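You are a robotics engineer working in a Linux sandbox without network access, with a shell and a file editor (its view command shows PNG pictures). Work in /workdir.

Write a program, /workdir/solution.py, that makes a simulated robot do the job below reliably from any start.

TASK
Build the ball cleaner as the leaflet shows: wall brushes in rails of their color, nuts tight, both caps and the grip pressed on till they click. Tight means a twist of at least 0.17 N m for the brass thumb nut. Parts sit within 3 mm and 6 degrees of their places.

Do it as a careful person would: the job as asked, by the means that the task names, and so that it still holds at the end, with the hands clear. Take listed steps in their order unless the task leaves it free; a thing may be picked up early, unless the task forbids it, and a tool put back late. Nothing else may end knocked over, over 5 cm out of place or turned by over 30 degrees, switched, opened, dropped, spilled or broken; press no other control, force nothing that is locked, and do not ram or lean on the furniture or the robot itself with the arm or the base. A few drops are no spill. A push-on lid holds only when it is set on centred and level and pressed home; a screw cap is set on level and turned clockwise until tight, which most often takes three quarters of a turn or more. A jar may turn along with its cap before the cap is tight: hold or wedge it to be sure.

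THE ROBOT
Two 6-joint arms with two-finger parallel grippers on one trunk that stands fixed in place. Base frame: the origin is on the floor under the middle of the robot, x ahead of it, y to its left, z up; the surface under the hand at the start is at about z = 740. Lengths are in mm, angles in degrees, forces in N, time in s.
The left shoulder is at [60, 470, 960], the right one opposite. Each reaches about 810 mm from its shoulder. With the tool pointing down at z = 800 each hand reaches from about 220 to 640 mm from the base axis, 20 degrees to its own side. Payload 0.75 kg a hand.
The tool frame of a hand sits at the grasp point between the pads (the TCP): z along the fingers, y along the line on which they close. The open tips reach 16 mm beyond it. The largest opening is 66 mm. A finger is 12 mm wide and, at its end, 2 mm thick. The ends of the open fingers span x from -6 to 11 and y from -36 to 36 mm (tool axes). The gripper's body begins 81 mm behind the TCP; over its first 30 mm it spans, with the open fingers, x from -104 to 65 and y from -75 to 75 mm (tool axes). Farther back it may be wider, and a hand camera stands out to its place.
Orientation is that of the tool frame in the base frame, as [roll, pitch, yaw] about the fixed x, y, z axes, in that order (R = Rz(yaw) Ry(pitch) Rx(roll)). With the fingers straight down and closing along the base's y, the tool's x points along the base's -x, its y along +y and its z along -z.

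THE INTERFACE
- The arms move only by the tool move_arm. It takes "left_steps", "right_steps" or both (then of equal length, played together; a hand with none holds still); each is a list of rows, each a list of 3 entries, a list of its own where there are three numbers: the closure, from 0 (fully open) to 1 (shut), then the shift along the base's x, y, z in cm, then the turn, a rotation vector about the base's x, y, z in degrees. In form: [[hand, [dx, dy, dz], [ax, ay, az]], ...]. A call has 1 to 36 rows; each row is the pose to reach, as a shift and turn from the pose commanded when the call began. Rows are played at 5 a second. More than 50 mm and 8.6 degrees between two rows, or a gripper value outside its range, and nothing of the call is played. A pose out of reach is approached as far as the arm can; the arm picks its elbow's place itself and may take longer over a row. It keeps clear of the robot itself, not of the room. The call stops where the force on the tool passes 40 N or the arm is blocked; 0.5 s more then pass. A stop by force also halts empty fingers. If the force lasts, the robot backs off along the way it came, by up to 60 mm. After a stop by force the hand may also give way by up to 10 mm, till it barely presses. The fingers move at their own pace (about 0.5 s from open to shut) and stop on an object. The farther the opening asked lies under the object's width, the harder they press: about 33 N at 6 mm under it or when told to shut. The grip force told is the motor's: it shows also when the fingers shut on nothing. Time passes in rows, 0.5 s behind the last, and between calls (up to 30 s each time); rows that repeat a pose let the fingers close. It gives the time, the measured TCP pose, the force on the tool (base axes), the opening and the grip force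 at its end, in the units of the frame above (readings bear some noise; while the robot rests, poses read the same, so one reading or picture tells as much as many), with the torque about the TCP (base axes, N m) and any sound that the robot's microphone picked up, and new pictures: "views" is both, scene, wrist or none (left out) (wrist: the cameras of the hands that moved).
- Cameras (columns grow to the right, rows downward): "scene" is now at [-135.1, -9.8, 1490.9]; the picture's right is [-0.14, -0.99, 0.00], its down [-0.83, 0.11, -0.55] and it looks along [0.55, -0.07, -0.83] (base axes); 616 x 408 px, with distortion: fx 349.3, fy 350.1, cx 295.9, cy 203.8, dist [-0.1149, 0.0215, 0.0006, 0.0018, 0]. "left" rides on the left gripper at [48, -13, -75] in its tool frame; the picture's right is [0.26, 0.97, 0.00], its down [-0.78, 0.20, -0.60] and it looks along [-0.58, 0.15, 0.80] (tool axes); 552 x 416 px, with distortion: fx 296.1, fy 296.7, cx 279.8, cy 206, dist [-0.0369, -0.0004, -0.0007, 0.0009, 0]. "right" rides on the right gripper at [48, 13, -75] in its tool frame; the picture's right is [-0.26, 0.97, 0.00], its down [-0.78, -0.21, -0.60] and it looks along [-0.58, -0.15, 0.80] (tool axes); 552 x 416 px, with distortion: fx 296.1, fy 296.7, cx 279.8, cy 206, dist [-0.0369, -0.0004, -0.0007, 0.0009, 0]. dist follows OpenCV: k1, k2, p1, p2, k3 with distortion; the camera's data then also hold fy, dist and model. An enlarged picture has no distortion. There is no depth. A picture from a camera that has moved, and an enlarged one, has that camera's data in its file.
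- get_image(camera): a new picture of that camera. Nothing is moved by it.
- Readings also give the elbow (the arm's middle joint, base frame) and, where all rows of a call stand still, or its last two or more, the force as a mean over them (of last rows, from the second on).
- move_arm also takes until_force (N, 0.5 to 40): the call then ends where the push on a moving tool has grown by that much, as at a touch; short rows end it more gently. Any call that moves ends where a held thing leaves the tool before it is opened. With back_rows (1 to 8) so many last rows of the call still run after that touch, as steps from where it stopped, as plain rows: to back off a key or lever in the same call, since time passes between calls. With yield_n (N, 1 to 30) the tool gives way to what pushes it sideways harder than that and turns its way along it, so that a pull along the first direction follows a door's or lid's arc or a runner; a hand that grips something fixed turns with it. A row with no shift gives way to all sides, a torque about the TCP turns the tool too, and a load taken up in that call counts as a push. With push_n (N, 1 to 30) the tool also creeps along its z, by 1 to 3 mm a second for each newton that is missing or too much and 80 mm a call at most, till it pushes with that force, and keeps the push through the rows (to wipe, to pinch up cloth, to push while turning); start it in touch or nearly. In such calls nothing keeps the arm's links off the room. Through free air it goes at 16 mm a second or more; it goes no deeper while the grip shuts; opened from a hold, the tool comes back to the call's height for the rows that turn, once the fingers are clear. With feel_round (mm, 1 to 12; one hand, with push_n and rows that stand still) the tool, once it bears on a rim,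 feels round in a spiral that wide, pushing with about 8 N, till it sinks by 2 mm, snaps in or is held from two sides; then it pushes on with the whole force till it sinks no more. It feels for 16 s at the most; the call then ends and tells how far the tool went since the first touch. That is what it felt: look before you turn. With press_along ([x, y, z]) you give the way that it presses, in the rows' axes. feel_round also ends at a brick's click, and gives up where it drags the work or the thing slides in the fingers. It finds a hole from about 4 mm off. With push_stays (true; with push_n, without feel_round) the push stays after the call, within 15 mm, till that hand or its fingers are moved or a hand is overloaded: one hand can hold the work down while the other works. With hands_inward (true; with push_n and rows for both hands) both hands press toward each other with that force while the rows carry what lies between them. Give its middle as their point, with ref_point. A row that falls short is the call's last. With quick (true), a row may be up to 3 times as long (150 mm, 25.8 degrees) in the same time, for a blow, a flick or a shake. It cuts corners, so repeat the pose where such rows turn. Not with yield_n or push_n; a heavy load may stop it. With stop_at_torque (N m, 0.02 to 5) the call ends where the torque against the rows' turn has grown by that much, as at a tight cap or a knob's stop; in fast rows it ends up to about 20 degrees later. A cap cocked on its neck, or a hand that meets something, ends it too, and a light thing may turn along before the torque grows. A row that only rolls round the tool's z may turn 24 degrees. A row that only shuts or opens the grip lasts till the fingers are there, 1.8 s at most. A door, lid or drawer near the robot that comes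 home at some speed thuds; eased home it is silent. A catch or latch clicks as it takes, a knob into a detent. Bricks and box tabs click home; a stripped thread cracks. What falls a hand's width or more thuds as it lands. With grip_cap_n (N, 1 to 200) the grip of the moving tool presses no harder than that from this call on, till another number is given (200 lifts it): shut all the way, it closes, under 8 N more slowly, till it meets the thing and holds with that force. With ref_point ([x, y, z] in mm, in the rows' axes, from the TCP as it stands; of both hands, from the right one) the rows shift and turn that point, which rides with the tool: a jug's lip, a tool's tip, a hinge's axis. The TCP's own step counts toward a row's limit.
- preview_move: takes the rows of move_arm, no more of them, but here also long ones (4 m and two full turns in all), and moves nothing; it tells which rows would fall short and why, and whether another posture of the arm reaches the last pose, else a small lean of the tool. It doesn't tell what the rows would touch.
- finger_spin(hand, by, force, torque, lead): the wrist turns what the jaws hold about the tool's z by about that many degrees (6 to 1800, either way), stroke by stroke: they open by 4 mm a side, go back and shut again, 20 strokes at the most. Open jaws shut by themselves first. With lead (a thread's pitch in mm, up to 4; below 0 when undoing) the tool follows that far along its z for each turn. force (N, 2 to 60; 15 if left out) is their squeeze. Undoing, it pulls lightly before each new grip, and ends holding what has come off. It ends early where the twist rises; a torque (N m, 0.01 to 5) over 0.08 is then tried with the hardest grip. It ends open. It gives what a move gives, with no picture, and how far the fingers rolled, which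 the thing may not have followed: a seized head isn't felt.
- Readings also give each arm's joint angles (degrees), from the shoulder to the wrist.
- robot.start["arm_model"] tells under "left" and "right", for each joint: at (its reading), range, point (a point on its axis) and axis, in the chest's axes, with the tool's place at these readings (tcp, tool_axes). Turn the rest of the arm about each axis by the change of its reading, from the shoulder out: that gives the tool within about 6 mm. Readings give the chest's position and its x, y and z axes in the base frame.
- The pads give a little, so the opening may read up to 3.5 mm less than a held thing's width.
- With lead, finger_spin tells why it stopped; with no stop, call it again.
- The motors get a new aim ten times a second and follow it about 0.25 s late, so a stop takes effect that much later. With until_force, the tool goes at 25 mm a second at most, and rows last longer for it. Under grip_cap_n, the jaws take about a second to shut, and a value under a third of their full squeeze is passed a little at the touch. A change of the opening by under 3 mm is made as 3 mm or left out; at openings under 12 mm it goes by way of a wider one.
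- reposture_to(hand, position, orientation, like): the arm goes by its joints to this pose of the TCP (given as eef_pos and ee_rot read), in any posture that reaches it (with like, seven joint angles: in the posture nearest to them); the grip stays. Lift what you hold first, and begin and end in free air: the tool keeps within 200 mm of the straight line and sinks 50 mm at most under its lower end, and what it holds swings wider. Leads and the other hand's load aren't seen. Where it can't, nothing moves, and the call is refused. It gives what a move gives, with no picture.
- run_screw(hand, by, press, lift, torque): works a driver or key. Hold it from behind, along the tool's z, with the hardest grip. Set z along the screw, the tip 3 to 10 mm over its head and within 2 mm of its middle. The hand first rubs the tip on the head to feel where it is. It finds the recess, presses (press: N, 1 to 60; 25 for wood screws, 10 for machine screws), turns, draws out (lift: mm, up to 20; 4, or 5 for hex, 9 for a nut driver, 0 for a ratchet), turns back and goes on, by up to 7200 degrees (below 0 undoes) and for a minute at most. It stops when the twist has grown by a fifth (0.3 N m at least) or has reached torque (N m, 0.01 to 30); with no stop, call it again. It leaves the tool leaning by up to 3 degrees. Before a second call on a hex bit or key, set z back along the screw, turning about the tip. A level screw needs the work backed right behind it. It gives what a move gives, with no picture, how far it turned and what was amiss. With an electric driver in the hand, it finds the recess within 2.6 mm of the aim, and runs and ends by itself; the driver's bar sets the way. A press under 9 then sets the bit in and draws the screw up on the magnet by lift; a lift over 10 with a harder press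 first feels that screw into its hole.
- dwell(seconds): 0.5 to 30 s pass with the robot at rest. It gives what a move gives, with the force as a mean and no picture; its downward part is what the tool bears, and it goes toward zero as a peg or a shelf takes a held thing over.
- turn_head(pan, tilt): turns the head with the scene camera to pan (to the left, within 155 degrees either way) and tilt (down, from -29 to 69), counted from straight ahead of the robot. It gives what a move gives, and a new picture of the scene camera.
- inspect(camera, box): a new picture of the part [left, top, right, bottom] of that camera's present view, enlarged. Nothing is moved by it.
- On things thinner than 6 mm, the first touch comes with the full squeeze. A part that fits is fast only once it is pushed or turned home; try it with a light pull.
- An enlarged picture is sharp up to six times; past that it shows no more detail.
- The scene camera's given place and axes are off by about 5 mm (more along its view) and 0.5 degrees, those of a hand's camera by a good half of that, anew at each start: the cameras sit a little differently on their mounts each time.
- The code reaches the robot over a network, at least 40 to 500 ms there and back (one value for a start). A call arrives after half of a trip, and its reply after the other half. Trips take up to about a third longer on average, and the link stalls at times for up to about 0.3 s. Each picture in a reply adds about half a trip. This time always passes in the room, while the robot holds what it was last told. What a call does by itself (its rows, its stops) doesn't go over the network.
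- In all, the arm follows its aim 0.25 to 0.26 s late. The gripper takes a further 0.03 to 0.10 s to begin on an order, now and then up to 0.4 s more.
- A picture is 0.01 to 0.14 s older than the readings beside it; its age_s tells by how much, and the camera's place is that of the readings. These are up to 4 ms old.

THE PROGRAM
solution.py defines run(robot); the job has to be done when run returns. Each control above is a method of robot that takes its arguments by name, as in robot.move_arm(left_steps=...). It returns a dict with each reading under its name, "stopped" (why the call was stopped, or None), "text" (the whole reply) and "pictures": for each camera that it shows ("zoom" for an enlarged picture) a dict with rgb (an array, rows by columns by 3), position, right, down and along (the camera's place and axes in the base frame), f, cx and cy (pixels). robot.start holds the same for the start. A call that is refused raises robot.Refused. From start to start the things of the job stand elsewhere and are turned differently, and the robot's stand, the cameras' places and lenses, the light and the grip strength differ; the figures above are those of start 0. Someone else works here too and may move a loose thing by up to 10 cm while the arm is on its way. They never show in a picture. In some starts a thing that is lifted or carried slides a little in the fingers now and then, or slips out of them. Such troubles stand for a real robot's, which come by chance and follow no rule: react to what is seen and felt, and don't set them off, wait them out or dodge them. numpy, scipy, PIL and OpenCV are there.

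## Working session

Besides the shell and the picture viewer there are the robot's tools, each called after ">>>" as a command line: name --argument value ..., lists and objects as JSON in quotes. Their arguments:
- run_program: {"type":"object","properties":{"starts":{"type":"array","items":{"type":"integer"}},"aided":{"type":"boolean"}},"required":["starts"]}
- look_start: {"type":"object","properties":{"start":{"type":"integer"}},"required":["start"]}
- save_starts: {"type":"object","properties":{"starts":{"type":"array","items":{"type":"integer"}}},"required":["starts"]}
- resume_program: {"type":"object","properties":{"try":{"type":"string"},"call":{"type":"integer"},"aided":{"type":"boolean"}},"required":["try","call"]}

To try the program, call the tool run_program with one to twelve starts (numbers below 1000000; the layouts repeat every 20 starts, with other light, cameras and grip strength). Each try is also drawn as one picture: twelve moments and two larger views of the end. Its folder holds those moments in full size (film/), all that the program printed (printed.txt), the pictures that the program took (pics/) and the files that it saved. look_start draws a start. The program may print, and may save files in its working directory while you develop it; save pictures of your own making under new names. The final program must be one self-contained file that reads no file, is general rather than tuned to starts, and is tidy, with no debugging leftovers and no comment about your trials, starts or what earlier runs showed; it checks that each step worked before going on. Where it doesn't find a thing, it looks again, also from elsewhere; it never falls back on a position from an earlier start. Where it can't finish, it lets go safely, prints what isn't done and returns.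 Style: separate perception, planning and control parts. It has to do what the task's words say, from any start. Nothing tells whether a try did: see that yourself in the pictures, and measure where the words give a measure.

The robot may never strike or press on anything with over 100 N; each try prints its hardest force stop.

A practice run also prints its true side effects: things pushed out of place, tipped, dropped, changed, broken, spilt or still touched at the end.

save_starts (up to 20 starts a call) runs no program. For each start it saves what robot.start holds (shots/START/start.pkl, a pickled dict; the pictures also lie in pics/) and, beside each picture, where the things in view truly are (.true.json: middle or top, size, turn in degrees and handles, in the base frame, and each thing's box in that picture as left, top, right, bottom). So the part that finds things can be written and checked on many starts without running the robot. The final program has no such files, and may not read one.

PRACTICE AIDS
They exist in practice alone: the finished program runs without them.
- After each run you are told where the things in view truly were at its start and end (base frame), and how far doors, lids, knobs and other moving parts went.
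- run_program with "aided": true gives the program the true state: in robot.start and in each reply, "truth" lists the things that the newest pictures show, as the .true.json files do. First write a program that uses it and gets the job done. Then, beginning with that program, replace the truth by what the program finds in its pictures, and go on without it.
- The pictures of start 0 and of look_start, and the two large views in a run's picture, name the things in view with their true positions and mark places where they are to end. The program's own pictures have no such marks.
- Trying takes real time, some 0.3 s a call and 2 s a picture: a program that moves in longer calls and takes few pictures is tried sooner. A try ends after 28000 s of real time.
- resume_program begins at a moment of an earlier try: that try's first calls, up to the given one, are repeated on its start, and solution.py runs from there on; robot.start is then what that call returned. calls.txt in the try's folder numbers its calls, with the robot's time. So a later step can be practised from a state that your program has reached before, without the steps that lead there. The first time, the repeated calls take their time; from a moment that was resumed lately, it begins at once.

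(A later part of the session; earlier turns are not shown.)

View /tmp/m1.jpg

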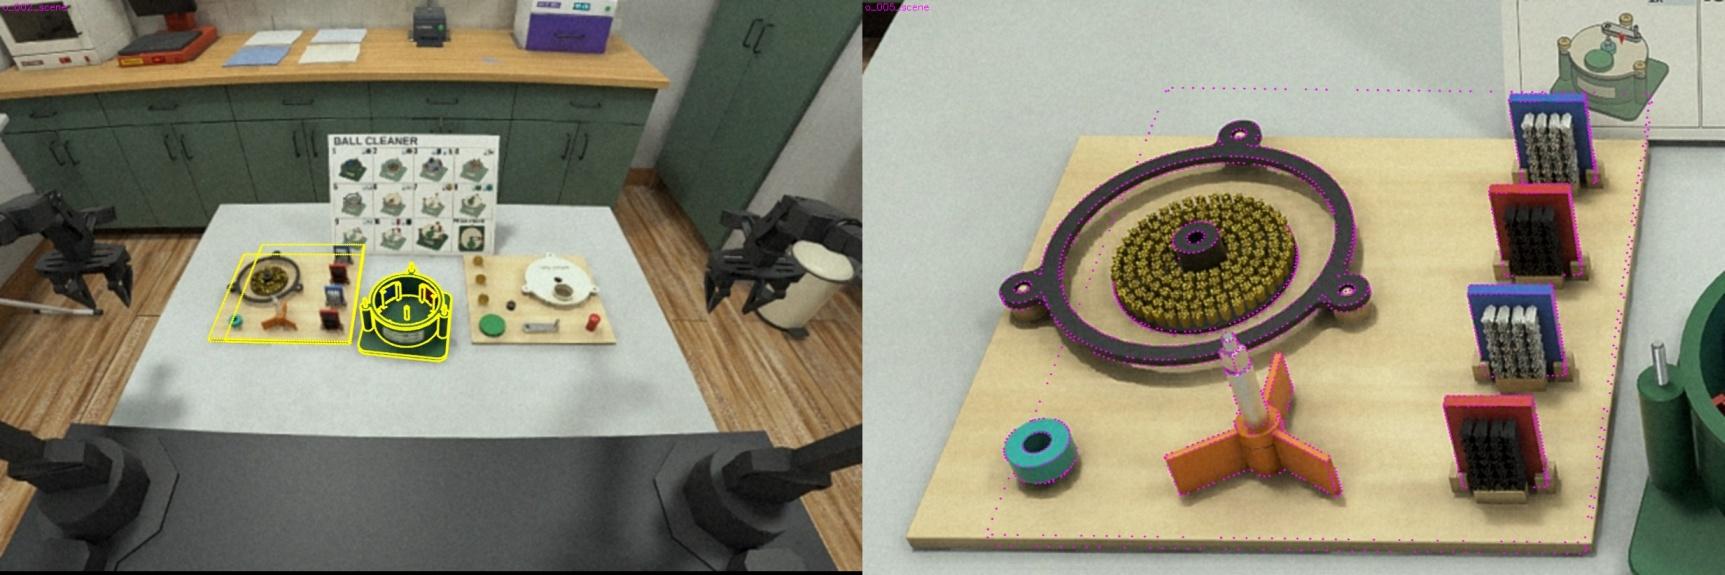

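```bash
cd /workdir && ls && wc -l src/*.py dev/*.py && cat build.sh && cat src/a_geometry.py src/b_parts.py
```

```text
__pycache__
build.sh
dev
pics
runs
shots
solution.py
src
start0
tool_layouts.py
   289 src/a_geometry.py
   118 src/b_parts.py
   245 src/c_vision.py
   222 src/d_belief.py
   198 src/e_scene.py
   180 src/ea_plan.py
   171 src/f_control.py
   199 src/g_skills.py
    75 src/h_job.py
    88 dev/base.py
    22 dev/c1.py
    19 dev/c2.py
    89 dev/common.py
    14 dev/crop.py
    49 dev/dims.py
    16 dev/e1.py
    21 dev/e2.py
    17 dev/e3.py
    26 dev/e4.py
     8 dev/fing.py
    61 dev/harness.py
    33 dev/k1.py
    22 dev/k2.py
    15 dev/k3.py
    20 dev/k4.py
     9 dev/m1.py
    31 dev/m2.py
    43 dev/m3.py
     8 dev/m4.py
    11 dev/m5.py
    18 dev/m6.py
    27 dev/m7.py
     6 dev/m8.py
    25 dev/m9.py
    14 dev/mont.py
    18 dev/off.py
    23 dev/p1.py
    23 dev/s1.py
    24 dev/s2.py
    22 dev/s3.py
    21 dev/s4.py
    22 dev/s5.py
    24 dev/s6.py
    18 dev/util.py
    12 dev/x1.py
    46 dev/x2.py
    42 dev/x3.py
    12 dev/x4.py
  2716 total
#!/bin/bash
# build.sh [dev script]: concatenates the sources into solution.py
cd /workdir
if [ -n "$1" ]; then cat src/*.py dev/harness.py dev/common.py "$@" > solution.py; else cat src/*.py > solution.py; fi
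python3 -m py_compile solution.py
"""Builds the ball cleaner from its leaflet with two soft arms and three cameras.

Lengths are in mm, angles in degrees, and poses are 4 x 4 matrices in the base frame.
"""
from collections import namedtuple

import cv2
import numpy as np
from scipy.linalg import block_diag
from scipy.spatial import ConvexHull
from scipy.spatial.transform import Rotation

# =============================================================================
# Geometry: poses and solid shapes
# =============================================================================


def turn(vector):
    """Rotation matrix of a rotation vector."""
    return cv2.Rodrigues(np.radians(np.asarray(vector, float)))[0]


def turn_vector(rotation):
    return Rotation.from_matrix(rotation).as_rotvec(degrees=True)


def pose(position=(0, 0, 0), rotation=None):
    matrix = np.eye(4)
    matrix[:3, 3] = position
    if rotation is not None:
        matrix[:3, :3] = rotation
    return matrix


def upright(x=0.0, y=0.0, z=0.0, yaw=0.0):
    return pose((x, y, z), turn((0, 0, yaw)))


def inverse(matrix):
    return pose(-matrix[:3, :3].T @ matrix[:3, 3], matrix[:3, :3].T)


def apply(matrix, points):
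    return np.asarray(points, float) @ matrix[:3, :3].T + matrix[:3, 3]


def twist_pose(twist):
    """Pose of six numbers: a shift and a rotation vector."""
    return pose(twist[:3], turn(twist[3:]))


def pose_twist(matrix):
    return np.r_[matrix[:3, 3], turn_vector(matrix[:3, :3])]


def adjoint(matrix):
    """Takes a small twist of the frame `matrix` to the frame that it is given in."""
    rotation = matrix[:3, :3]
    result = np.kron(np.eye(2), rotation)
    result[:3, 3:] = np.radians(np.cross(matrix[:3, 3], rotation.T).T)
    return result


def spread(*sigmas):
    """Covariance of independent errors."""
    return np.diag(np.square(np.array(sigmas, float)))


def yaw_of(matrix):
    return np.degrees(np.arctan2(matrix[1, 0] - matrix[0, 1], matrix[0, 0] + matrix[1, 1]))


def tilt_of(matrix):
    return np.degrees(np.arccos(np.clip(matrix[2, 2], -1, 1)))


def wrap(angle, period=360.0):
    return (angle + period / 2) % period - period / 2


def polar(radius, angle):
    return radius * np.cos(np.radians(angle)), radius * np.sin(np.radians(angle))


def along(start, end, step):
    """Evenly spaced points inside a line, with its direction at each."""
    start, end = np.asarray(start, float), np.asarray(end, float)
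    length = np.linalg.norm(end - start)
    count = max(1, round(length / step))
    points = start + np.outer((np.arange(count) + 0.5) / count, end - start)
    return points, np.tile((end - start) / length, (count, 1))


UP = np.array([0.0, 0.0, 1.0])


class Round:
    """An upright cylinder or cone; without a colour it is a hole."""

    def __init__(self, radius, low, high, colour=None, at=(0, 0), top_radius=None, edges=True):
        self.radii = (radius, radius if top_radius is None else top_radius)
        self.low, self.high, self.colour, self.edges = low, high, colour, edges
        self.at = np.array(at, float)
        self.bounds = (np.r_[self.at - max(self.radii), low], np.r_[self.at + max(self.radii), high])

    def radius_at(self, z):
        return np.interp(z, (self.low, self.high), self.radii)

    def holds(self, x, y, z):
        near = np.hypot(x - self.at[0], y - self.at[1]) <= self.radius_at(z)
        return near & (z >= self.low) & (z <= self.high)

    def corners(self, step):
        """Points on its edges, each with the normals of the two faces that meet there."""
        for z, radius in zip((self.low, self.high), self.radii):
            count = max(12, round(2 * np.pi * radius / step))
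            out = np.c_[(*polar(1, np.arange(count) * 360 / count), np.zeros(count))]
            yield np.r_[self.at, z] + radius * out, out, np.tile(UP, (count, 1))

    def flanks(self, step):
        """Points on its axis with their radii, from which its outline is found."""
        points = along((*self.at, self.low), (*self.at, self.high), step)[0]
        return np.c_[points, self.radius_at(points[:, 2])]


class Prism:
    """An upright prism on a convex outline; without a colour it is a hole."""

    def __init__(self, outline, low, high, colour=None, edges=True):
        outline = np.array(outline, float)
        self.outline = outline[ConvexHull(outline).vertices]
        self.low, self.high, self.colour, self.edges = low, high, colour, edges
        sides = np.roll(self.outline, -1, axis=0) - self.outline
        self.normals = np.c_[sides[:, 1], -sides[:, 0], np.zeros(len(sides))]
        self.normals /= np.linalg.norm(self.normals, axis=1, keepdims=True)
        self.bounds = (np.r_[outline.min(0), low], np.r_[outline.max(0), high])

    def holds(self, x, y, z):
        within = True
        for corner, normal in zip(self.outline, self.normals):
            within = within & ((x - corner[0]) * normal[0] + (y - corner[1]) * normal[1] <= 0)
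        return within & (z >= self.low) & (z <= self.high)

    def corners(self, step):
        for i, (corner, normal) in enumerate(zip(self.outline, self.normals)):
            following = self.outline[(i + 1) % len(self.outline)]
            lines = [((*corner, z), (*following, z), UP) for z in (self.low, self.high)]
            if normal @ self.normals[i - 1] < 0.6:
                lines.append(((*corner, self.low), (*corner, self.high), self.normals[i - 1]))
            for start, end, other in lines:
                points = along(start, end, step)[0]
                yield points, np.tile(normal, (len(points), 1)), np.tile(other, (len(points), 1))

    def flanks(self, step):
        return np.zeros((0, 4))


def block(xs, ys, zs, colour=None, yaw=0.0, edges=True):
    outline = np.array([(x, y) for x in xs for y in ys], float) @ turn((0, 0, yaw))[:2, :2].T
    return Prism(outline, *zs, colour, edges)


def rounded(circles, low, high, colour):
    """A prism drawn tight round some circles, each given as (x, y, radius)."""
    angles = np.arange(0, 360, 15)
    outline = np.vstack([np.c_[polar(radius, angles)] + (x, y) for x, y, radius in circles])
    return Prism(outline, low, high, colour)


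class Model:
    """A part made of shapes, added or cut away in their order, with points on its edges."""

    def __init__(self, shapes, step=2.5, cell=0.5):
        self.shapes, self.cell = shapes, cell
        solids = [shape for shape in shapes if shape.colour]
        self.low = np.min([shape.bounds[0] for shape in solids], axis=0)
        self.high = np.max([shape.bounds[1] for shape in solids], axis=0)
        self.step, self._cells = step, None
        drawn = [shape for shape in shapes if shape.edges]
        found = [corner for shape in drawn for corner in shape.corners(step)]
        points, first, second = (np.vstack(column) for column in zip(*found))
        filled = sum(self.holds(points + 0.2 * (a * first + b * second)).astype(int)
                     for a in (-1, 1) for b in (-1, 1))
        real = filled % 2 == 1
        self.points, self.tangents = points[real], np.cross(first, second)[real]
        self.flanks = np.vstack([np.zeros((0, 4))] + [s.flanks(step) for s in drawn if s.colour])

    def shape_at(self, points):
        """Index of the shape that fills each point, or -1."""
        index = np.full(len(points), -1)
        for i, shape in enumerate(self.shapes):
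            index[shape.holds(*points.T)] = i if shape.colour else -1
        return index

    def holds(self, points):
        return self.shape_at(points) >= 0

    @property
    def cells(self):
        """The part as a grid of shape numbers (0 is empty), to trace lines of sight through."""
        if self._cells is None:
            axes = [np.arange(a + self.cell / 2, b, self.cell) for a, b in zip(self.low, self.high)]
            self._cells = np.zeros([len(axis) for axis in axes], np.uint8)
            for i, shape in enumerate(self.shapes):
                box = tuple(slice(*np.searchsorted(axis, ends))
                            for axis, ends in zip(axes, zip(*shape.bounds)))
                within = shape.holds(*np.ix_(*(axis[span] for axis, span in zip(axes, box))))
                self._cells[box][within] = i + 1 if shape.colour else 0
        return self._cells

    def edges(self, eye):
        """Edge points and their directions, with the outlines of round sides as seen from `eye`."""
        centres, radii = self.flanks[:, :3], self.flanks[:, 3]
        toward = eye[:2] - centres[:, :2]
        bearing = np.degrees(np.arctan2(toward[:, 1], toward[:, 0]))
        half = np.degrees(np.arccos(np.minimum(radii / np.linalg.norm(toward, axis=1), 1)))
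        points = [self.points]
        for side in (-1, 1):
            out = np.c_[(*polar(1, bearing + side * half), np.zeros(len(radii)))]
            rim = centres + out * radii[:, None]
            points.append(rim[~self.holds(rim + 0.3 * out) & self.holds(rim - 0.3 * out)])
        points = np.vstack(points)
        return points, np.vstack([self.tangents, np.tile(UP, (len(points) - len(self.points), 1))])

    def trace(self, starts, ends):
        """Shape numbers met along straight lines, one row for each line."""
        span = ends - starts
        span[np.abs(span) < 1e-9] = 1e-9
        a, b = (self.low - starts) / span, (self.high - starts) / span
        enter = np.maximum(np.minimum(a, b).max(1), 0)
        leave = np.minimum(np.maximum(a, b).min(1), 1)
        crossing = enter < leave
        if not crossing.any():
            return np.zeros((len(starts), 1), np.uint8)
        first = (starts + enter[:, None] * span - self.low)[crossing] / self.cell
        inside = ((leave - enter)[:, None] * span)[crossing] / self.cell
        count = int(np.linalg.norm(inside, axis=1).max() / 1.5) + 1
        shares = (np.arange(count, dtype=np.float32) + 0.5) / count
        index = tuple(np.clip((first[:, k, None] + inside[:, k, None] * shares).astype(int), 0, size - 1)
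                      for k, size in enumerate(self.cells.shape))
        met = np.zeros((len(starts), count), np.uint8)
        met[crossing] = self.cells[index]
        return met

    def surface(self, eye, count):
        """Some points on the faces that are seen from `eye`, with their colours."""
        filled = np.argwhere(self.cells[::2, ::2, ::2])
        inner = self.low + (2 * filled[np.random.default_rng(0).integers(len(filled), size=count)] + 0.5) * self.cell
        toward = (eye - inner) / np.linalg.norm(eye - inner, axis=1, keepdims=True)
        shares = np.arange(0, np.linalg.norm(self.high - self.low), 1.0)
        lines = inner[:, None] + toward[:, None] * shares[::-1, None]
        index = ((lines - self.low) / self.cell).astype(int)
        inside = np.all((lines >= self.low) & (index < self.cells.shape), axis=2)
        met = np.zeros(inside.shape, np.uint8)
        met[inside] = self.cells[tuple(index[inside].T)]
        first = np.arange(count), np.argmax(met > 0, axis=1)
        return lines[first], [self.shapes[number - 1].colour for number in met[first]]

    def hides(self, points, eye):
        toward = eye - points
        starts = points + 3 * self.cell * toward / np.linalg.norm(toward, axis=1, keepdims=True)
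        return np.count_nonzero(self.trace(starts, np.tile(eye, (len(points), 1))), axis=1) > 1


class Wedge:
    """A convex lump of the robot: it hides what lies behind it and has a few sharp edges."""

    def __init__(self, vertices, lines=()):
        self.vertices = np.array(vertices, float)
        self.planes = ConvexHull(self.vertices).equations
        sampled = [along(start, end, 1.5) for start, end in lines]
        self.points = np.vstack([np.zeros((0, 3))] + [points for points, _ in sampled])
        self.tangents = np.vstack([np.zeros((0, 3))] + [tangents for _, tangents in sampled])

    def edges(self, eye):
        return self.points, self.tangents

    def meets(self, points, margin):
        return np.any(np.all(points @ self.planes[:, :3].T + self.planes[:, 3] < margin, axis=1))

    def hides(self, points, eye):
        height = points @ self.planes[:, :3].T + self.planes[:, 3]
        rate = (eye - points) @ self.planes[:, :3].T
        crossing = -height / np.where(np.abs(rate) < 1e-9, 1e-9, rate)
        enter = np.where(rate < 0, crossing, 0).max(1)
        leave = np.where(rate >= 0, crossing, 1).min(1)
        return np.maximum(enter, 0) < leave


# =============================================================================
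# The kit: shapes of the parts, their seats in the leaflet, and the robot's hand
# =============================================================================

STUDS = [polar(88, angle) for angle in (0, 110, -110)]
RAILS = {45: "blue", -45: "red", -135: "blue", 135: "red"}
PORT = (-46, 0)
CRANK_PIN = (0, -62)
FLOOR, RAIL_TOP, RIM, POST_TOP, STUD_TOP = 16, 66, 80, 53, 103


# Each colour beside the table's: its tint, how far that may be off, and its least and most brightness.
Colour = namedtuple("Colour", "tint slack dark bright")
COLOURS = {
    "wood": Colour((1.17, 1.03, 0.81), 0.13, 0.55, 1.2), "cream": Colour((1.05, 1.02, 0.94), 0.09, 1.0, 1.5),
    "black": Colour((1.03, 1.0, 0.97), 0.35, 0.0, 0.4), "grey": Colour((1.05, 1.0, 0.95), 0.18, 0.15, 0.9),
    "steel": Colour((1.04, 1.0, 0.96), 0.17, 0.45, 0.85), "brass": Colour((1.5, 1.12, 0.37), 0.22, 0.3, 0.8),
    "yellow": Colour((1.43, 1.17, 0.4), 0.3, 0.1, 0.6), "orange": Colour((1.73, 0.92, 0.35), 0.25, 0.25, 0.8),
    "red": Colour((1.9, 0.62, 0.48), 0.33, 0.08, 0.7), "blue": Colour((0.52, 0.88, 1.6), 0.42, 0.08, 0.75),
    "teal": Colour((0.47, 1.28, 1.25), 0.27, 0.2, 0.85), "green": Colour((0.66, 1.45, 0.89), 0.18, 0.3, 0.65),
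    "dark green": Colour((0.74, 1.31, 0.95), 0.3, 0.05, 0.5),
}


def tub_shapes():
    shapes = [rounded([(x, y, 19) for x in (-76, 76) for y in (-76, 76)], 0, 10, "dark green"),
              Round(74, 10, 75, "dark green"), Round(79, 75, RIM, "dark green"), Round(70, FLOOR, RIM),
              Round(4, FLOOR, POST_TOP, "dark green")]
    for at in STUDS:
        shapes += [Round(11, 10, RIM, "dark green", at), Round(3, RIM, STUD_TOP - 1.5, "steel", at),
                   Round(3, STUD_TOP - 1.5, STUD_TOP, "steel", at, top_radius=1.8)]
    heights = (FLOOR, RAIL_TOP)
    for angle, colour in RAILS.items():
        shapes += [block((56.25, 68.25), (-24.5, 24.5), heights, colour, angle),
                   block((59.25, 66.25), (-20.5, 20.5), heights, None, angle),
                   block((55, 60), (-16, 16), heights, None, angle)]
    return shapes


def ears(colour):
    return [shape for at in STUDS for shape in (Round(11, 0, 5, colour, at), Round(4.2, 0, 5, None, at))]


def wall_brush(colour, bristles):
    return [block((-3, 3), (-20, 20), (0, 60), colour),
            block((-13, -3), (-12, 12), (4, 48), bristles, edges=False)]


def rotor_shapes():
    paddles = [block((0, 44), (-1.75, 1.75), (1.5, 28), "orange", angle) for angle in (60, 180, -60)]
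    return paddles + [Round(10, 0, 31.5, "orange"), Round(6, 31.5, 69, "steel"),
                      block((-4.25, 4.25), (-4.25, 4.25), (69, 80.5), "steel"), Round(3, 80.5, 88, "steel")]


# `period` is the turn after which a thing looks the same again: 0 for a round one.
Kind = namedtuple("Kind", "model period")
KINDS = {
    "board": Kind(Model([block((-140, 140), (-160, 160), (0, 9), "wood")], 6, 1.5), 180),
    "tub": Kind(Model(tub_shapes(), 3, 1), 360),
    "floor brush": Kind(Model([Round(47, 0, 2.5, "black"), Round(45, 2.5, 13, "yellow", edges=False),
                               Round(11.5, 2.5, 24, "black"), Round(4.4, 0, 24)]), 0),
    "red wall brush": Kind(Model(wall_brush("red", "black")), 360),
    "blue wall brush": Kind(Model(wall_brush("blue", "grey")), 360),
    "rotor": Kind(Model(rotor_shapes()), 360),
    "seal ring": Kind(Model([Round(79, 0, 5, "black"), Round(70, 0, 5)] + ears("black"), 3), 360),
    "lid": Kind(Model([Round(79, 0, 5, "cream"), Round(10, 0, 5), Round(24.5, 5, 17, "cream", PORT),
                       Round(21.5, 0, 17, None, PORT)] + ears("cream"), 3), 360),
    "nut": Kind(Model([Round(6, 0, 7, "brass"), Round(12.5, 7, 17, "brass")], 2), 0),
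    "port cap": Kind(Model([Round(29, 0, 11.5, "green"), Round(29, 11.5, 13, "green", top_radius=27.5)]), 0),
    "bushing": Kind(Model([Round(9.5, 0, 7, "teal"), Round(15, 7, 19, "teal"), Round(6.4, 0, 19)], 2), 0),
    "crank": Kind(Model([rounded([(0, 0, 12), (*CRANK_PIN, 9)], 0, 12, "steel"),
                         block((-4.5, 4.5), (-4.5, 4.5), (0, 12)), Round(3.5, 12, 36, "steel", CRANK_PIN)], 2), 360),
    "shaft cap": Kind(Model([Round(10.3, 0, 13.5, "black"), Round(10.3, 13.5, 15.5, "black", top_radius=7)], 2), 0),
    "grip": Kind(Model([Round(10.5, 0, 30, "red"), Round(12, 30, 37, "red"),
                        Round(12, 37, 40, "red", top_radius=8)], 2), 0),
}
KIT = {"lid": 1, "seal ring": 1, "floor brush": 1, "rotor": 1, "red wall brush": 2, "blue wall brush": 2,
       "port cap": 1, "crank": 1, "grip": 1, "bushing": 1, "nut": 3, "shaft cap": 1}
ON_PEGS = {"seal ring": 12, "lid": 12}


def finger(side):
    """The blade and the root of one finger, from the middle of its pad."""
    def mirrored(points):
        return [(x, side * y, z) for x, y, z in points]

    blade = [(x, y, 17.7) for x in (-2.2, 8.8) for y in (0, 3)]
    blade += [(x, y, -41.3) for x, y in ((21.3, 0), (-21.7, 3), (21.3, 26), (-21.7, 26))]
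    lines = (((7.9, 0.3, 16.7), (-1.5, 0.3, 16.7)), ((7.9, 1.5, 16.7), (16.9, 16.9, -24.3)),
             ((-1.5, 0, 16.7), (-15.6, 3.8, -24.3)))
    root = [(x, y, z) for y in (3, 36)
            for x, z in ((19, -35), (27, -41), (32, -54), (32, -79), (-28, -79), (-20, -39))]
    return Wedge(mirrored(blade), [mirrored(line) for line in lines]), Wedge(mirrored(root))


FINGERS = {side: finger(side) for side in (-1, 1)}


def fingers(width):
    return [(lump, pose((0, side * width / 2, 0))) for side in (-1, 1) for lump in FINGERS[side]]


def box(xs, ys, zs):
    return Wedge([(x, y, z) for x in xs for y in ys for z in zs])


PALM = [box((-104, 65), (-40, 40), (-81, -150)), box((-35, 35), (-75, 75), (-75, -125)),
        box((-40, 40), (-40, 40), (-125, -235)), box((35, 70), (-35, 35), (-62, -90))]
DOWN = pose(rotation=np.diag([-1.0, 1.0, -1.0]))
PINCH = np.array([3.0, 0.0, 11.0])
OPEN = 66.0


def hand_pose(spot, yaw=0.0, lean=0.0):
    """The tool's pose with the fingers' pinch at a spot; it leans toward its camera."""
    return upright(*spot, yaw) @ pose(rotation=turn((0, -lean, 0))) @ DOWN @ pose(-PINCH)
```

```bash
cd /workdir && cat src/c_vision.py src/d_belief.py
```

```text
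# =============================================================================
# Perception: fitting the models to pictures
# =============================================================================

Fit = namedtuple("Fit", "pose cov share count")


class Picture:
    """One picture with its lens, the camera's pose as read, and its edges."""

    def __init__(self, data):
        self.rgb = np.asarray(data["rgb"])
        self.focal = np.array([data["f"], data.get("fy") or data["f"]])
        self.centre = np.array([data["cx"], data["cy"]])
        self.dist = np.zeros(5) if data.get("dist") is None else np.asarray(data["dist"], float)
        axes = np.column_stack([data["right"], data["down"], data["along"]])
        self.read = pose(data["position"], Rotation.from_matrix(axes).as_matrix())
        self.size = np.array(self.rgb.shape[1::-1])
        self.smooth = cv2.GaussianBlur(self.rgb.astype(np.float32), (0, 0), 0.7)
        tones = 40 * np.log(self.smooth + 40)
        slopes = [cv2.Sobel(tones, cv2.CV_32F, *axis, scale=0.125) for axis in ((1, 0), (0, 1))]
        self.tensor = [(slopes[a] * slopes[b]).sum(2) for a, b in ((0, 0), (0, 1), (1, 1))]
        self.grain = max(0.25, float(np.sqrt(np.percentile((self.tensor[0] + self.tensor[2])[::3, ::3], 50))))
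        self._gaps, self._likeness = None, {}

    def project(self, points):
        x, y = (points[:, :2] / np.maximum(points[:, 2:], 1)).T
        k1, k2, p1, p2, _ = self.dist
        r2 = np.minimum(x * x + y * y, 3.0)
        gain = 1 + r2 * (k1 + r2 * k2)
        bent = np.c_[x * gain + 2 * p1 * x * y + p2 * (r2 + 2 * x * x),
                     y * gain + 2 * p2 * x * y + p1 * (r2 + 2 * y * y)]
        return bent * self.focal + self.centre

    def rays(self, pixels):
        """Directions of some pixels in the camera's frame, at unit depth."""
        lens = np.array([[self.focal[0], 0, self.centre[0]], [0, self.focal[1], self.centre[1]], [0, 0, 1]])
        flat = cv2.undistortPoints(np.asarray(pixels, float).reshape(-1, 1, 2), lens, self.dist)[:, 0]
        return np.c_[flat, np.ones(len(flat))]

    def shows(self, points, margin=3):
        pixels = self.project(points)
        return (points[:, 2] > 20) & np.all((pixels > margin) & (pixels < self.size - 1 - margin), axis=1)

    @property
    def gaps(self):
        """For eight edge directions, each pixel's distance from the nearest such edge."""
        if self._gaps is None:
            xx, xy, yy = (cv2.GaussianBlur(part, (0, 0), 0.8) for part in self.tensor)
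            strength = np.sqrt(np.hypot(xx - yy, 2 * xy))
            angle = 0.5 * np.arctan2(2 * xy, xx - yy)
            slopes = [(100 * strength * f(angle)).astype(np.int16) for f in (np.cos, np.sin)]
            limit = 100 * (0.5 + 1.5 * self.grain)
            edges = cv2.Canny(*slopes, 0.7 * limit, limit, L2gradient=True) > 0
            self._gaps = np.stack([
                cv2.distanceTransform((~(edges & (np.abs(wrap(np.degrees(angle) - 22.5 * k, 180)) < 20)))
                                      .astype(np.uint8), cv2.DIST_L2, 3) for k in range(8)])
        return self._gaps

    def indices(self, points):
        """Rows and columns of the pixels in which points of any array shape lie."""
        pixels = np.clip(self.project(points.reshape(-1, 3)) + 0.5, 0, self.size - 1).astype(int)
        return pixels[:, 1].reshape(points.shape[:-1]), pixels[:, 0].reshape(points.shape[:-1])

    def likeness(self, name, white):
        """How much each pixel looks like a colour, from 0 to 1."""
        if name not in self._likeness:
            colour, balanced = COLOURS[name], (self.smooth + 1) / white.astype(np.float32)
            brightness = balanced.mean(2)
            off = np.square(balanced / brightness[..., None] - np.float32(colour.tint)).sum(2) / colour.slack ** 2
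            beyond = (brightness - np.clip(brightness, colour.dark, colour.bright)) / 0.07
            self._likeness[name] = np.exp(-off ** 2 - beyond ** 2)
        return self._likeness[name]

    def colour_share(self, points, colours, white):
        """How well points, along the last axis of an array, show their colours."""
        rows, columns = self.indices(points)
        return np.mean([self.likeness(name, white)[rows[..., i], columns[..., i]]
                        for i, name in enumerate(colours)], axis=0)

    def edges_across(self, pixels, normals, reach):
        """Offsets and weights of the five strongest edges on a line across each pixel."""
        steps = np.arange(-reach - 2, reach + 3, dtype=np.float32)
        tones = 0
        for side in (-1.5, 0, 1.5):
            origins = pixels + side * normals[:, ::-1] * (1, -1)
            xs, ys = ((origins[:, k, None] + normals[:, k, None] * steps).astype(np.float32) for k in (0, 1))
            tones = tones + cv2.remap(self.smooth, xs, ys, cv2.INTER_LINEAR, borderMode=cv2.BORDER_REPLICATE)
        tones = tones * 40 / (tones.mean(1, keepdims=True) + 120)
        slope = np.linalg.norm(tones[:, 2:] - tones[:, :-2], axis=2) / 2
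        before, here, after = slope[:, :-2], slope[:, 1:-1], slope[:, 2:]
        peaks = np.where((here > before) & (here >= after), here, 0)
        offsets = steps[2:-2] + 0.5 * (before - after) / np.minimum(before - 2 * here + after, -1e-6)
        best = np.argsort(-peaks, axis=1)[:, :5]
        peaks = np.maximum(np.take_along_axis(peaks, best, 1) - self.grain, 0) ** 2
        weights = peaks / (peaks + (0.4 + self.grain) ** 2) * (peaks / (peaks[:, :1] + 1e-9)) ** 0.15
        return np.where(peaks > 0, np.take_along_axis(offsets, best, 1), 99), weights


class Outline:
    """The edge points of a rigid group of models that a camera sees.

    `members` are (model, pose in the group) and `blockers` are (model, pose in the camera's frame).
    """

    def __init__(self, picture, members, placed, blockers=(), limit=700):
        self.picture = picture
        eye = inverse(placed)[:3, 3]
        points, tangents = [], []
        for model, where in members:
            own_points, own_tangents = model.edges(apply(inverse(where), eye))
            points.append(apply(where, own_points))
            tangents.append(own_tangents @ where[:3, :3].T)
        points, tangents = np.vstack(points), np.vstack(tangents)
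        seen = np.flatnonzero(picture.shows(apply(placed, points)))
        seen = seen[thinned(len(seen), 2 * limit)]
        hiding = [member for member in members if isinstance(member[0], Model)]
        for model, where in hiding + [(model, inverse(placed) @ at) for model, at in blockers]:
            if len(seen):
                local = inverse(where)
                seen = seen[~model.hides(apply(local, points[seen]), apply(local, eye))]
        seen = seen[thinned(len(seen), limit)]
        self.points, self.tangents = points[seen], tangents[seen]

    def __len__(self):
        return len(self.points)

    def view(self, placed):
        """Pixels, edge normals, and the pixels' motion for each unit of twist."""
        spots = apply(placed, self.points)
        pixels = self.picture.project(spots)
        by_shift = np.stack([self.picture.project(spots + 0.01 * axis) - pixels
                             for axis in placed[:3, :3].T], axis=2) / 0.01
        by_turn = np.radians(np.cross(self.points[:, None], by_shift))
        runs = np.einsum("nij,nj->ni", by_shift, self.tangents)
        normals = runs[:, ::-1] * (1, -1) / (np.linalg.norm(runs, axis=1, keepdims=True) + 1e-9)
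        return pixels, normals, np.concatenate([by_shift, by_turn], axis=2)


def thinned(count, limit):
    """Indices of at most `limit` of `count` things, spread over all of them."""
    return np.sort(np.random.default_rng(0).permutation(count)[:limit])


def sector(normals):
    return np.round(np.degrees(np.arctan2(normals[:, 1], normals[:, 0])) / 22.5).astype(int) % 8


def sweep(picture, white, model, turns, spots, step):
    """Tries a model at many spots and turns, all in the camera's frame; returns poses, best first."""
    middle, tried = spots.mean(0), []
    slack = 1.5 + step * picture.focal[0] / middle[2]
    for rotation in turns:
        placed = pose(middle, rotation)
        points, colours = model.surface(inverse(placed)[:3, 3], 40)
        points = points @ rotation.T
        rough = picture.colour_share(spots[:, None] + points[:8], colours[:8], white)
        likely = spots[np.argsort(-rough)[:max(60, len(spots) // 12)]]
        outline = Outline(picture, [(model, np.eye(4))], placed, limit=90)
        if len(outline):
            pixels = picture.indices(likely[:, None] + outline.points @ rotation.T)
            gaps = picture.gaps[(sector(outline.view(placed)[1]), *pixels)]
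            scores = picture.colour_share(likely[:, None] + points, colours, white) \
                + np.maximum(1 - gaps / slack, 0).mean(1)
            tried += [(scores[i], pose(likely[i], rotation)) for i in np.argsort(-scores)[:30]]
    return [placed for score, placed in sorted(tried, key=lambda entry: -entry[0]) if score > 0.6]


def search(outline, placed, cov, keep=4):
    """Draws poses from the prior and returns the few whose edges lie nearest to the picture's."""
    picture, random = outline.picture, np.random.default_rng(0)
    pixels, normals, motion = (part[thinned(len(outline), 200)] for part in outline.view(placed))
    root = np.linalg.cholesky(cov)
    motion = (motion @ root).astype(np.float32)
    scatter = np.sqrt(np.square(motion).sum((1, 2)).mean())
    direction = sector(normals)

    def cost(draws, slack):
        spots = pixels[:, :, None] + motion @ draws.T.astype(np.float32) + 0.5
        xs, ys = (np.clip(spots[:, k].astype(int), 0, picture.size[k] - 1) for k in (0, 1))
        gaps = np.minimum(picture.gaps[direction[:, None], ys, xs] / slack, 1)
        return gaps.mean(0) + 0.004 * np.square(draws).sum(1)

    def distinct(draws, costs, count, apart):
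        order = np.argsort(costs)[:400]
        draws, shifts = draws[order], motion[::10] @ draws[order].T
        free, chosen = np.ones(len(draws), bool), []
        while free.any() and len(chosen) < count:
            chosen.append(np.argmax(free))
            free &= np.sqrt(np.square(shifts - shifts[..., chosen[-1], None]).sum(1).mean(0)) > apart
        return draws[chosen]

    draws = 1.3 * random.standard_normal((2500, 6))
    draws[0] = 0
    slack = max(3.0, 0.35 * scatter)
    seeds = distinct(draws, cost(draws, slack), 10, 0.7 * slack)
    stiffness = np.einsum("nij,nik->jk", motion, motion) / len(motion)
    while True:
        step = np.linalg.cholesky(np.linalg.inv(stiffness / (0.3 * slack) ** 2 + 4 * np.eye(6)))
        slack = max(2.5, 0.75 * slack)
        draws = seeds[:, None] + random.standard_normal((len(seeds), 80, 6)) @ step.T
        draws[:, 0] = seeds
        costs = cost(draws.reshape(-1, 6), slack).reshape(len(seeds), -1)
        seeds = draws[np.arange(len(seeds)), costs.argmin(1)]
        if slack == 2.5:
            return [root @ seed for seed in distinct(seeds, costs.min(1), keep, 2.0)]


def refine(outline, prior, cov, twist, windows=(2.5, 1.8, 1.2, 0.9)):
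    """Pulls the outline onto the nearest edges; returns the twist, its information and the support."""
    stiffness = np.linalg.inv(cov)
    for window in windows:
        pixels, normals, motion = outline.view(prior @ twist_pose(twist))
        offsets, strengths = outline.picture.edges_across(pixels, normals, int(3 * window) + 1)
        rows = np.einsum("ni,nij->nj", normals, motion)
        worth = min(1.0, 60 / len(outline)) / 0.6 ** 2
        change = np.zeros(6)
        for _ in range(4):
            nearness = strengths * np.exp(-0.5 * np.square((offsets - (rows @ change)[:, None]) / window))
            weights = worth * nearness / (nearness.sum(1, keepdims=True) + 0.15)
            information = rows.T @ (rows * weights.sum(1, keepdims=True))
            pull = rows.T @ (weights * offsets).sum(1)
            change = np.linalg.solve(information + stiffness, pull - stiffness @ twist)
        twist = twist + change
    return twist, information, float(nearness.max(1).mean())


def fit(picture, members, prior, cov, blockers=()):
    """The pose of a group of models in the camera's frame, from a prior with its covariance.

    The result's share tells how much of the outline lies on edges of the picture.
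    """
    outline = Outline(picture, members, prior, blockers)
    if len(outline) < 12:
        return Fit(prior, cov, 0.0, len(outline))
    stiffness = np.linalg.inv(cov)
    tries = [refine(outline, prior, cov, seed) for seed in [np.zeros(6)] + search(outline, prior, cov)]
    twist = max(tries, key=lambda found: found[2] - 0.004 * found[0] @ stiffness @ found[0])[0]
    outline = Outline(picture, members, prior @ twist_pose(twist), blockers)
    if len(outline) < 12:
        return Fit(prior, cov, 0.0, len(outline))
    twist, information, share = refine(outline, prior, cov, twist, (1.8, 1.2, 0.9, 0.9))
    return Fit(prior @ twist_pose(twist), np.linalg.inv(information + stiffness), share, len(outline))


# =============================================================================
# Perception: what is believed about all poses, with their errors
# =============================================================================


class Belief:
    """One Kalman filter over the errors of the arms, the cameras and the things."""

    def __init__(self):
        self.cov = np.zeros((0, 0))
        self.owners = []

    def add(self, owner, cov):
        slot = slice(len(self.cov), len(self.cov) + len(cov))
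        self.cov = block_diag(self.cov, cov)
        self.owners.append(owner)
        return slot

    def redefine(self, slot, rows, cov=0):
        """Makes some errors a mix of the present ones, plus new noise."""
        change = np.eye(len(self.cov))
        change[slot] = rows
        self.cov = change @ self.cov @ change.T
        self.cov[slot, slot] += cov

    def learn(self, rows, before, shift, after):
        """Takes in that a mix of errors with covariance `before` is `shift`, with covariance `after`."""
        gain = self.cov @ rows.T @ np.linalg.inv(before)
        self.cov -= gain @ (before - after) @ gain.T
        self.cov = (self.cov + self.cov.T) / 2
        change = gain @ shift
        for owner in self.owners:
            owner.correct(change[owner.slot])


class Frame:
    """A frame that rides on another one; the belief holds the error of its pose there."""

    def __init__(self, belief, parent, local, cov):
        self.belief, self.parent, self.local = belief, parent, local
        self.slot = belief.add(self, cov)

    @property
    def pose(self):
        return self.parent.pose @ self.local if self.parent else self.local

    def rows(self):
        """How the belief's errors move this frame, in its own axes."""
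        rows = np.zeros((6, len(self.belief.cov)))
        rows[:, self.slot] = np.eye(6)
        return rows + adjoint(inverse(self.local)) @ self.parent.rows() if self.parent else rows

    def correct(self, change):
        self.local = self.local @ twist_pose(change)

    def seen_from(self, other):
        """Its pose in another frame, and how the belief's errors change that."""
        local = inverse(other.pose) @ self.pose
        return local, self.rows() - adjoint(inverse(local)) @ other.rows()

    def ride_on(self, parent):
        self.local, rows = self.seen_from(parent)
        self.parent = parent
        self.belief.redefine(self.slot, rows)

    def put(self, parent, local, cov):
        """Forgets what was known of it."""
        self.parent, self.local = parent, local
        self.belief.redefine(self.slot, 0, cov)

    def loosen(self, cov):
        self.belief.cov[self.slot, self.slot] += cov

    def constrain(self, mixes, shifts, sigmas):
        """Takes in that some mixes of its own twist have the given values, within `sigmas`."""
        rows = np.zeros((len(mixes), len(self.belief.cov)))
        rows[:, self.slot] = mixes
        before = rows @ self.belief.cov @ rows.T + spread(*sigmas)
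        self.belief.learn(rows, before, np.asarray(shifts, float), 0 * before)


class Thing(Frame):
    """A part, a board or the tub; `doubt` is the covariance of how it may shift unnoticed."""

    def __init__(self, belief, name, parent, local, cov):
        super().__init__(belief, parent, local, cov)
        self.name = name
        self.model, self.period = KINDS[name]
        self.doubt = cov

    @property
    def root(self):
        """The lowest thing of the stack that it stands in."""
        return self.parent.root if isinstance(self.parent, Thing) else self

    @property
    def corners(self):
        box = np.array(np.meshgrid(*zip(self.model.low, self.model.high))).reshape(3, -1).T
        return apply(self.pose, box)

    def rides_on(self, frame):
        return self.parent is frame or isinstance(self.parent, Thing) and self.parent.rides_on(frame)


class Chain:
    """The kinematics of one arm, as the robot gives them."""

    JOINTS = [0, 1, 3, 4, 5, 6]

    def __init__(self, model, chest):
        self.rest, self.limits = (np.array(model[key])[self.JOINTS] for key in ("at", "range"))
        self.points = apply(chest, np.array(model["point"])[self.JOINTS])
        self.axes = np.array(model["axis"])[self.JOINTS] @ chest[:3, :3].T
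        self.axes /= np.linalg.norm(self.axes, axis=1, keepdims=True)
        tool_axes = Rotation.from_matrix(np.transpose(model["tool_axes"])).as_matrix()
        self.tool = chest @ pose(model["tcp"], tool_axes)

    def links(self, joints):
        """The tool's pose, and a point on each joint's axis with its direction."""
        moved, points, axes = np.eye(4), [], []
        for point, axis, angle in zip(self.points, self.axes, joints - self.rest):
            points.append(apply(moved, point))
            axes.append(moved[:3, :3] @ axis)
            rotation = turn(axis * angle)
            moved = moved @ pose(point - rotation @ point, rotation)
        return moved @ self.tool, np.array(points), np.array(axes)

    def forward(self, joints):
        """The tool's pose, and its twist in its own axes for a degree of each joint."""
        tool, points, axes = self.links(joints)
        shifts = np.radians(np.cross(axes, tool[:3, 3] - points))
        return tool, np.hstack([shifts @ tool[:3, :3], axes @ tool[:3, :3]]).T

    def levers(self, joints):
        """The lever with which the hand's weight turns each joint."""
        tool, points, axes = self.links(joints)
        return -np.cross(axes, apply(tool, (0, 0, -110)) - points)[:, 2]

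    def guess(self, goal):
        """An elbow-up posture from which to solve for a pose."""
        def bearing(tool):
            away = apply(tool, (0, 0, -200)) - self.points[0]
            return np.degrees(np.arctan2(away[1], away[0]))

        swing = self.rest[0] + wrap(bearing(goal) - bearing(self.tool)) * self.axes[0, 2]
        joints = np.array([swing, 35, 90, 0, 55, 0])
        tool, motion = self.forward(joints)
        joints[5] = yaw_of(inverse(tool) @ goal) * motion[5, 5]
        return joints

    def solve(self, goal, joints):
        """Joint angles near `joints` that give this pose, or None."""
        joints, worth = np.array(joints, float), np.array([1, 1, 1, 3, 3, 3.0])
        for _ in range(40):
            tool, motion = self.forward(joints)
            miss, motion = worth * pose_twist(inverse(tool) @ goal), worth[:, None] * motion
            if np.abs(miss).max() < 0.01:
                return joints
            step = np.linalg.solve(motion.T @ motion + 0.01 * np.eye(6), motion.T @ miss)
            joints += step * min(1, 25 / np.abs(step).max())
            joints[2] = max(joints[2], self.limits[2, 0])
        return None


class Linkage:
    """Where an arm's wrist truly is: its joint readings with errors that are learnt from pictures.

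    Each joint has a fixed offset, a sag under its load, and a rest that drifts as the arm moves.
    """

    OFFSET = np.array([1.5, 1.5, 1.5, 2.5, 2.5, 2.5])
    SAG = np.array([0.01, 1.0, 1.0, 1.5, 1.5, 0.01])
    DRIFT = np.array([0.15, 0.15, 0.2, 0.35, 0.35, 0.35])

    def __init__(self, belief, chain, joints):
        self.belief, self.chain, self.joints = belief, chain, joints
        self.errors = np.zeros((3, 6))
        self.slot = belief.add(self, spread(*self.OFFSET, *self.SAG, *self.DRIFT))
        self._pose = None

    def shares(self, joints):
        """How much of each kind of error each joint shows in this posture."""
        return np.array([np.ones(6), self.chain.levers(joints) / (400, 400, 300, 100, 100, 100), np.ones(6)])

    def true_joints(self, joints):
        return joints + (self.errors * self.shares(joints)).sum(0)

    @property
    def pose(self):
        if self._pose is None:
            self._pose = self.chain.links(self.true_joints(self.joints))[0]
        return self._pose

    def rows(self):
        motion = self.chain.forward(self.true_joints(self.joints))[1]
        rows = np.zeros((6, len(self.belief.cov)))
        rows[:, self.slot] = np.hstack([motion * share for share in self.shares(self.joints)])
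        return rows

    def correct(self, change):
        self.errors += change.reshape(3, 6)
        self._pose = None

    def read(self, joints):
        kept = np.exp(-np.linalg.norm(joints - self.joints) / 60)
        drift = slice(self.slot.stop - 6, self.slot.stop)
        self.belief.redefine(drift, kept * np.eye(len(self.belief.cov))[drift],
                             (1 - kept ** 2) * spread(*self.DRIFT))
        self.errors[2] *= kept
        self.joints, self._pose = joints, None

    def solve(self, goal, guess):
        """The readings at which the wrist truly has this pose, or None."""
        true = self.chain.solve(goal, self.true_joints(guess))
        if true is None:
            return None
        joints = true
        for _ in range(2):
            joints = joints + true - self.true_joints(joints)
        return joints
```

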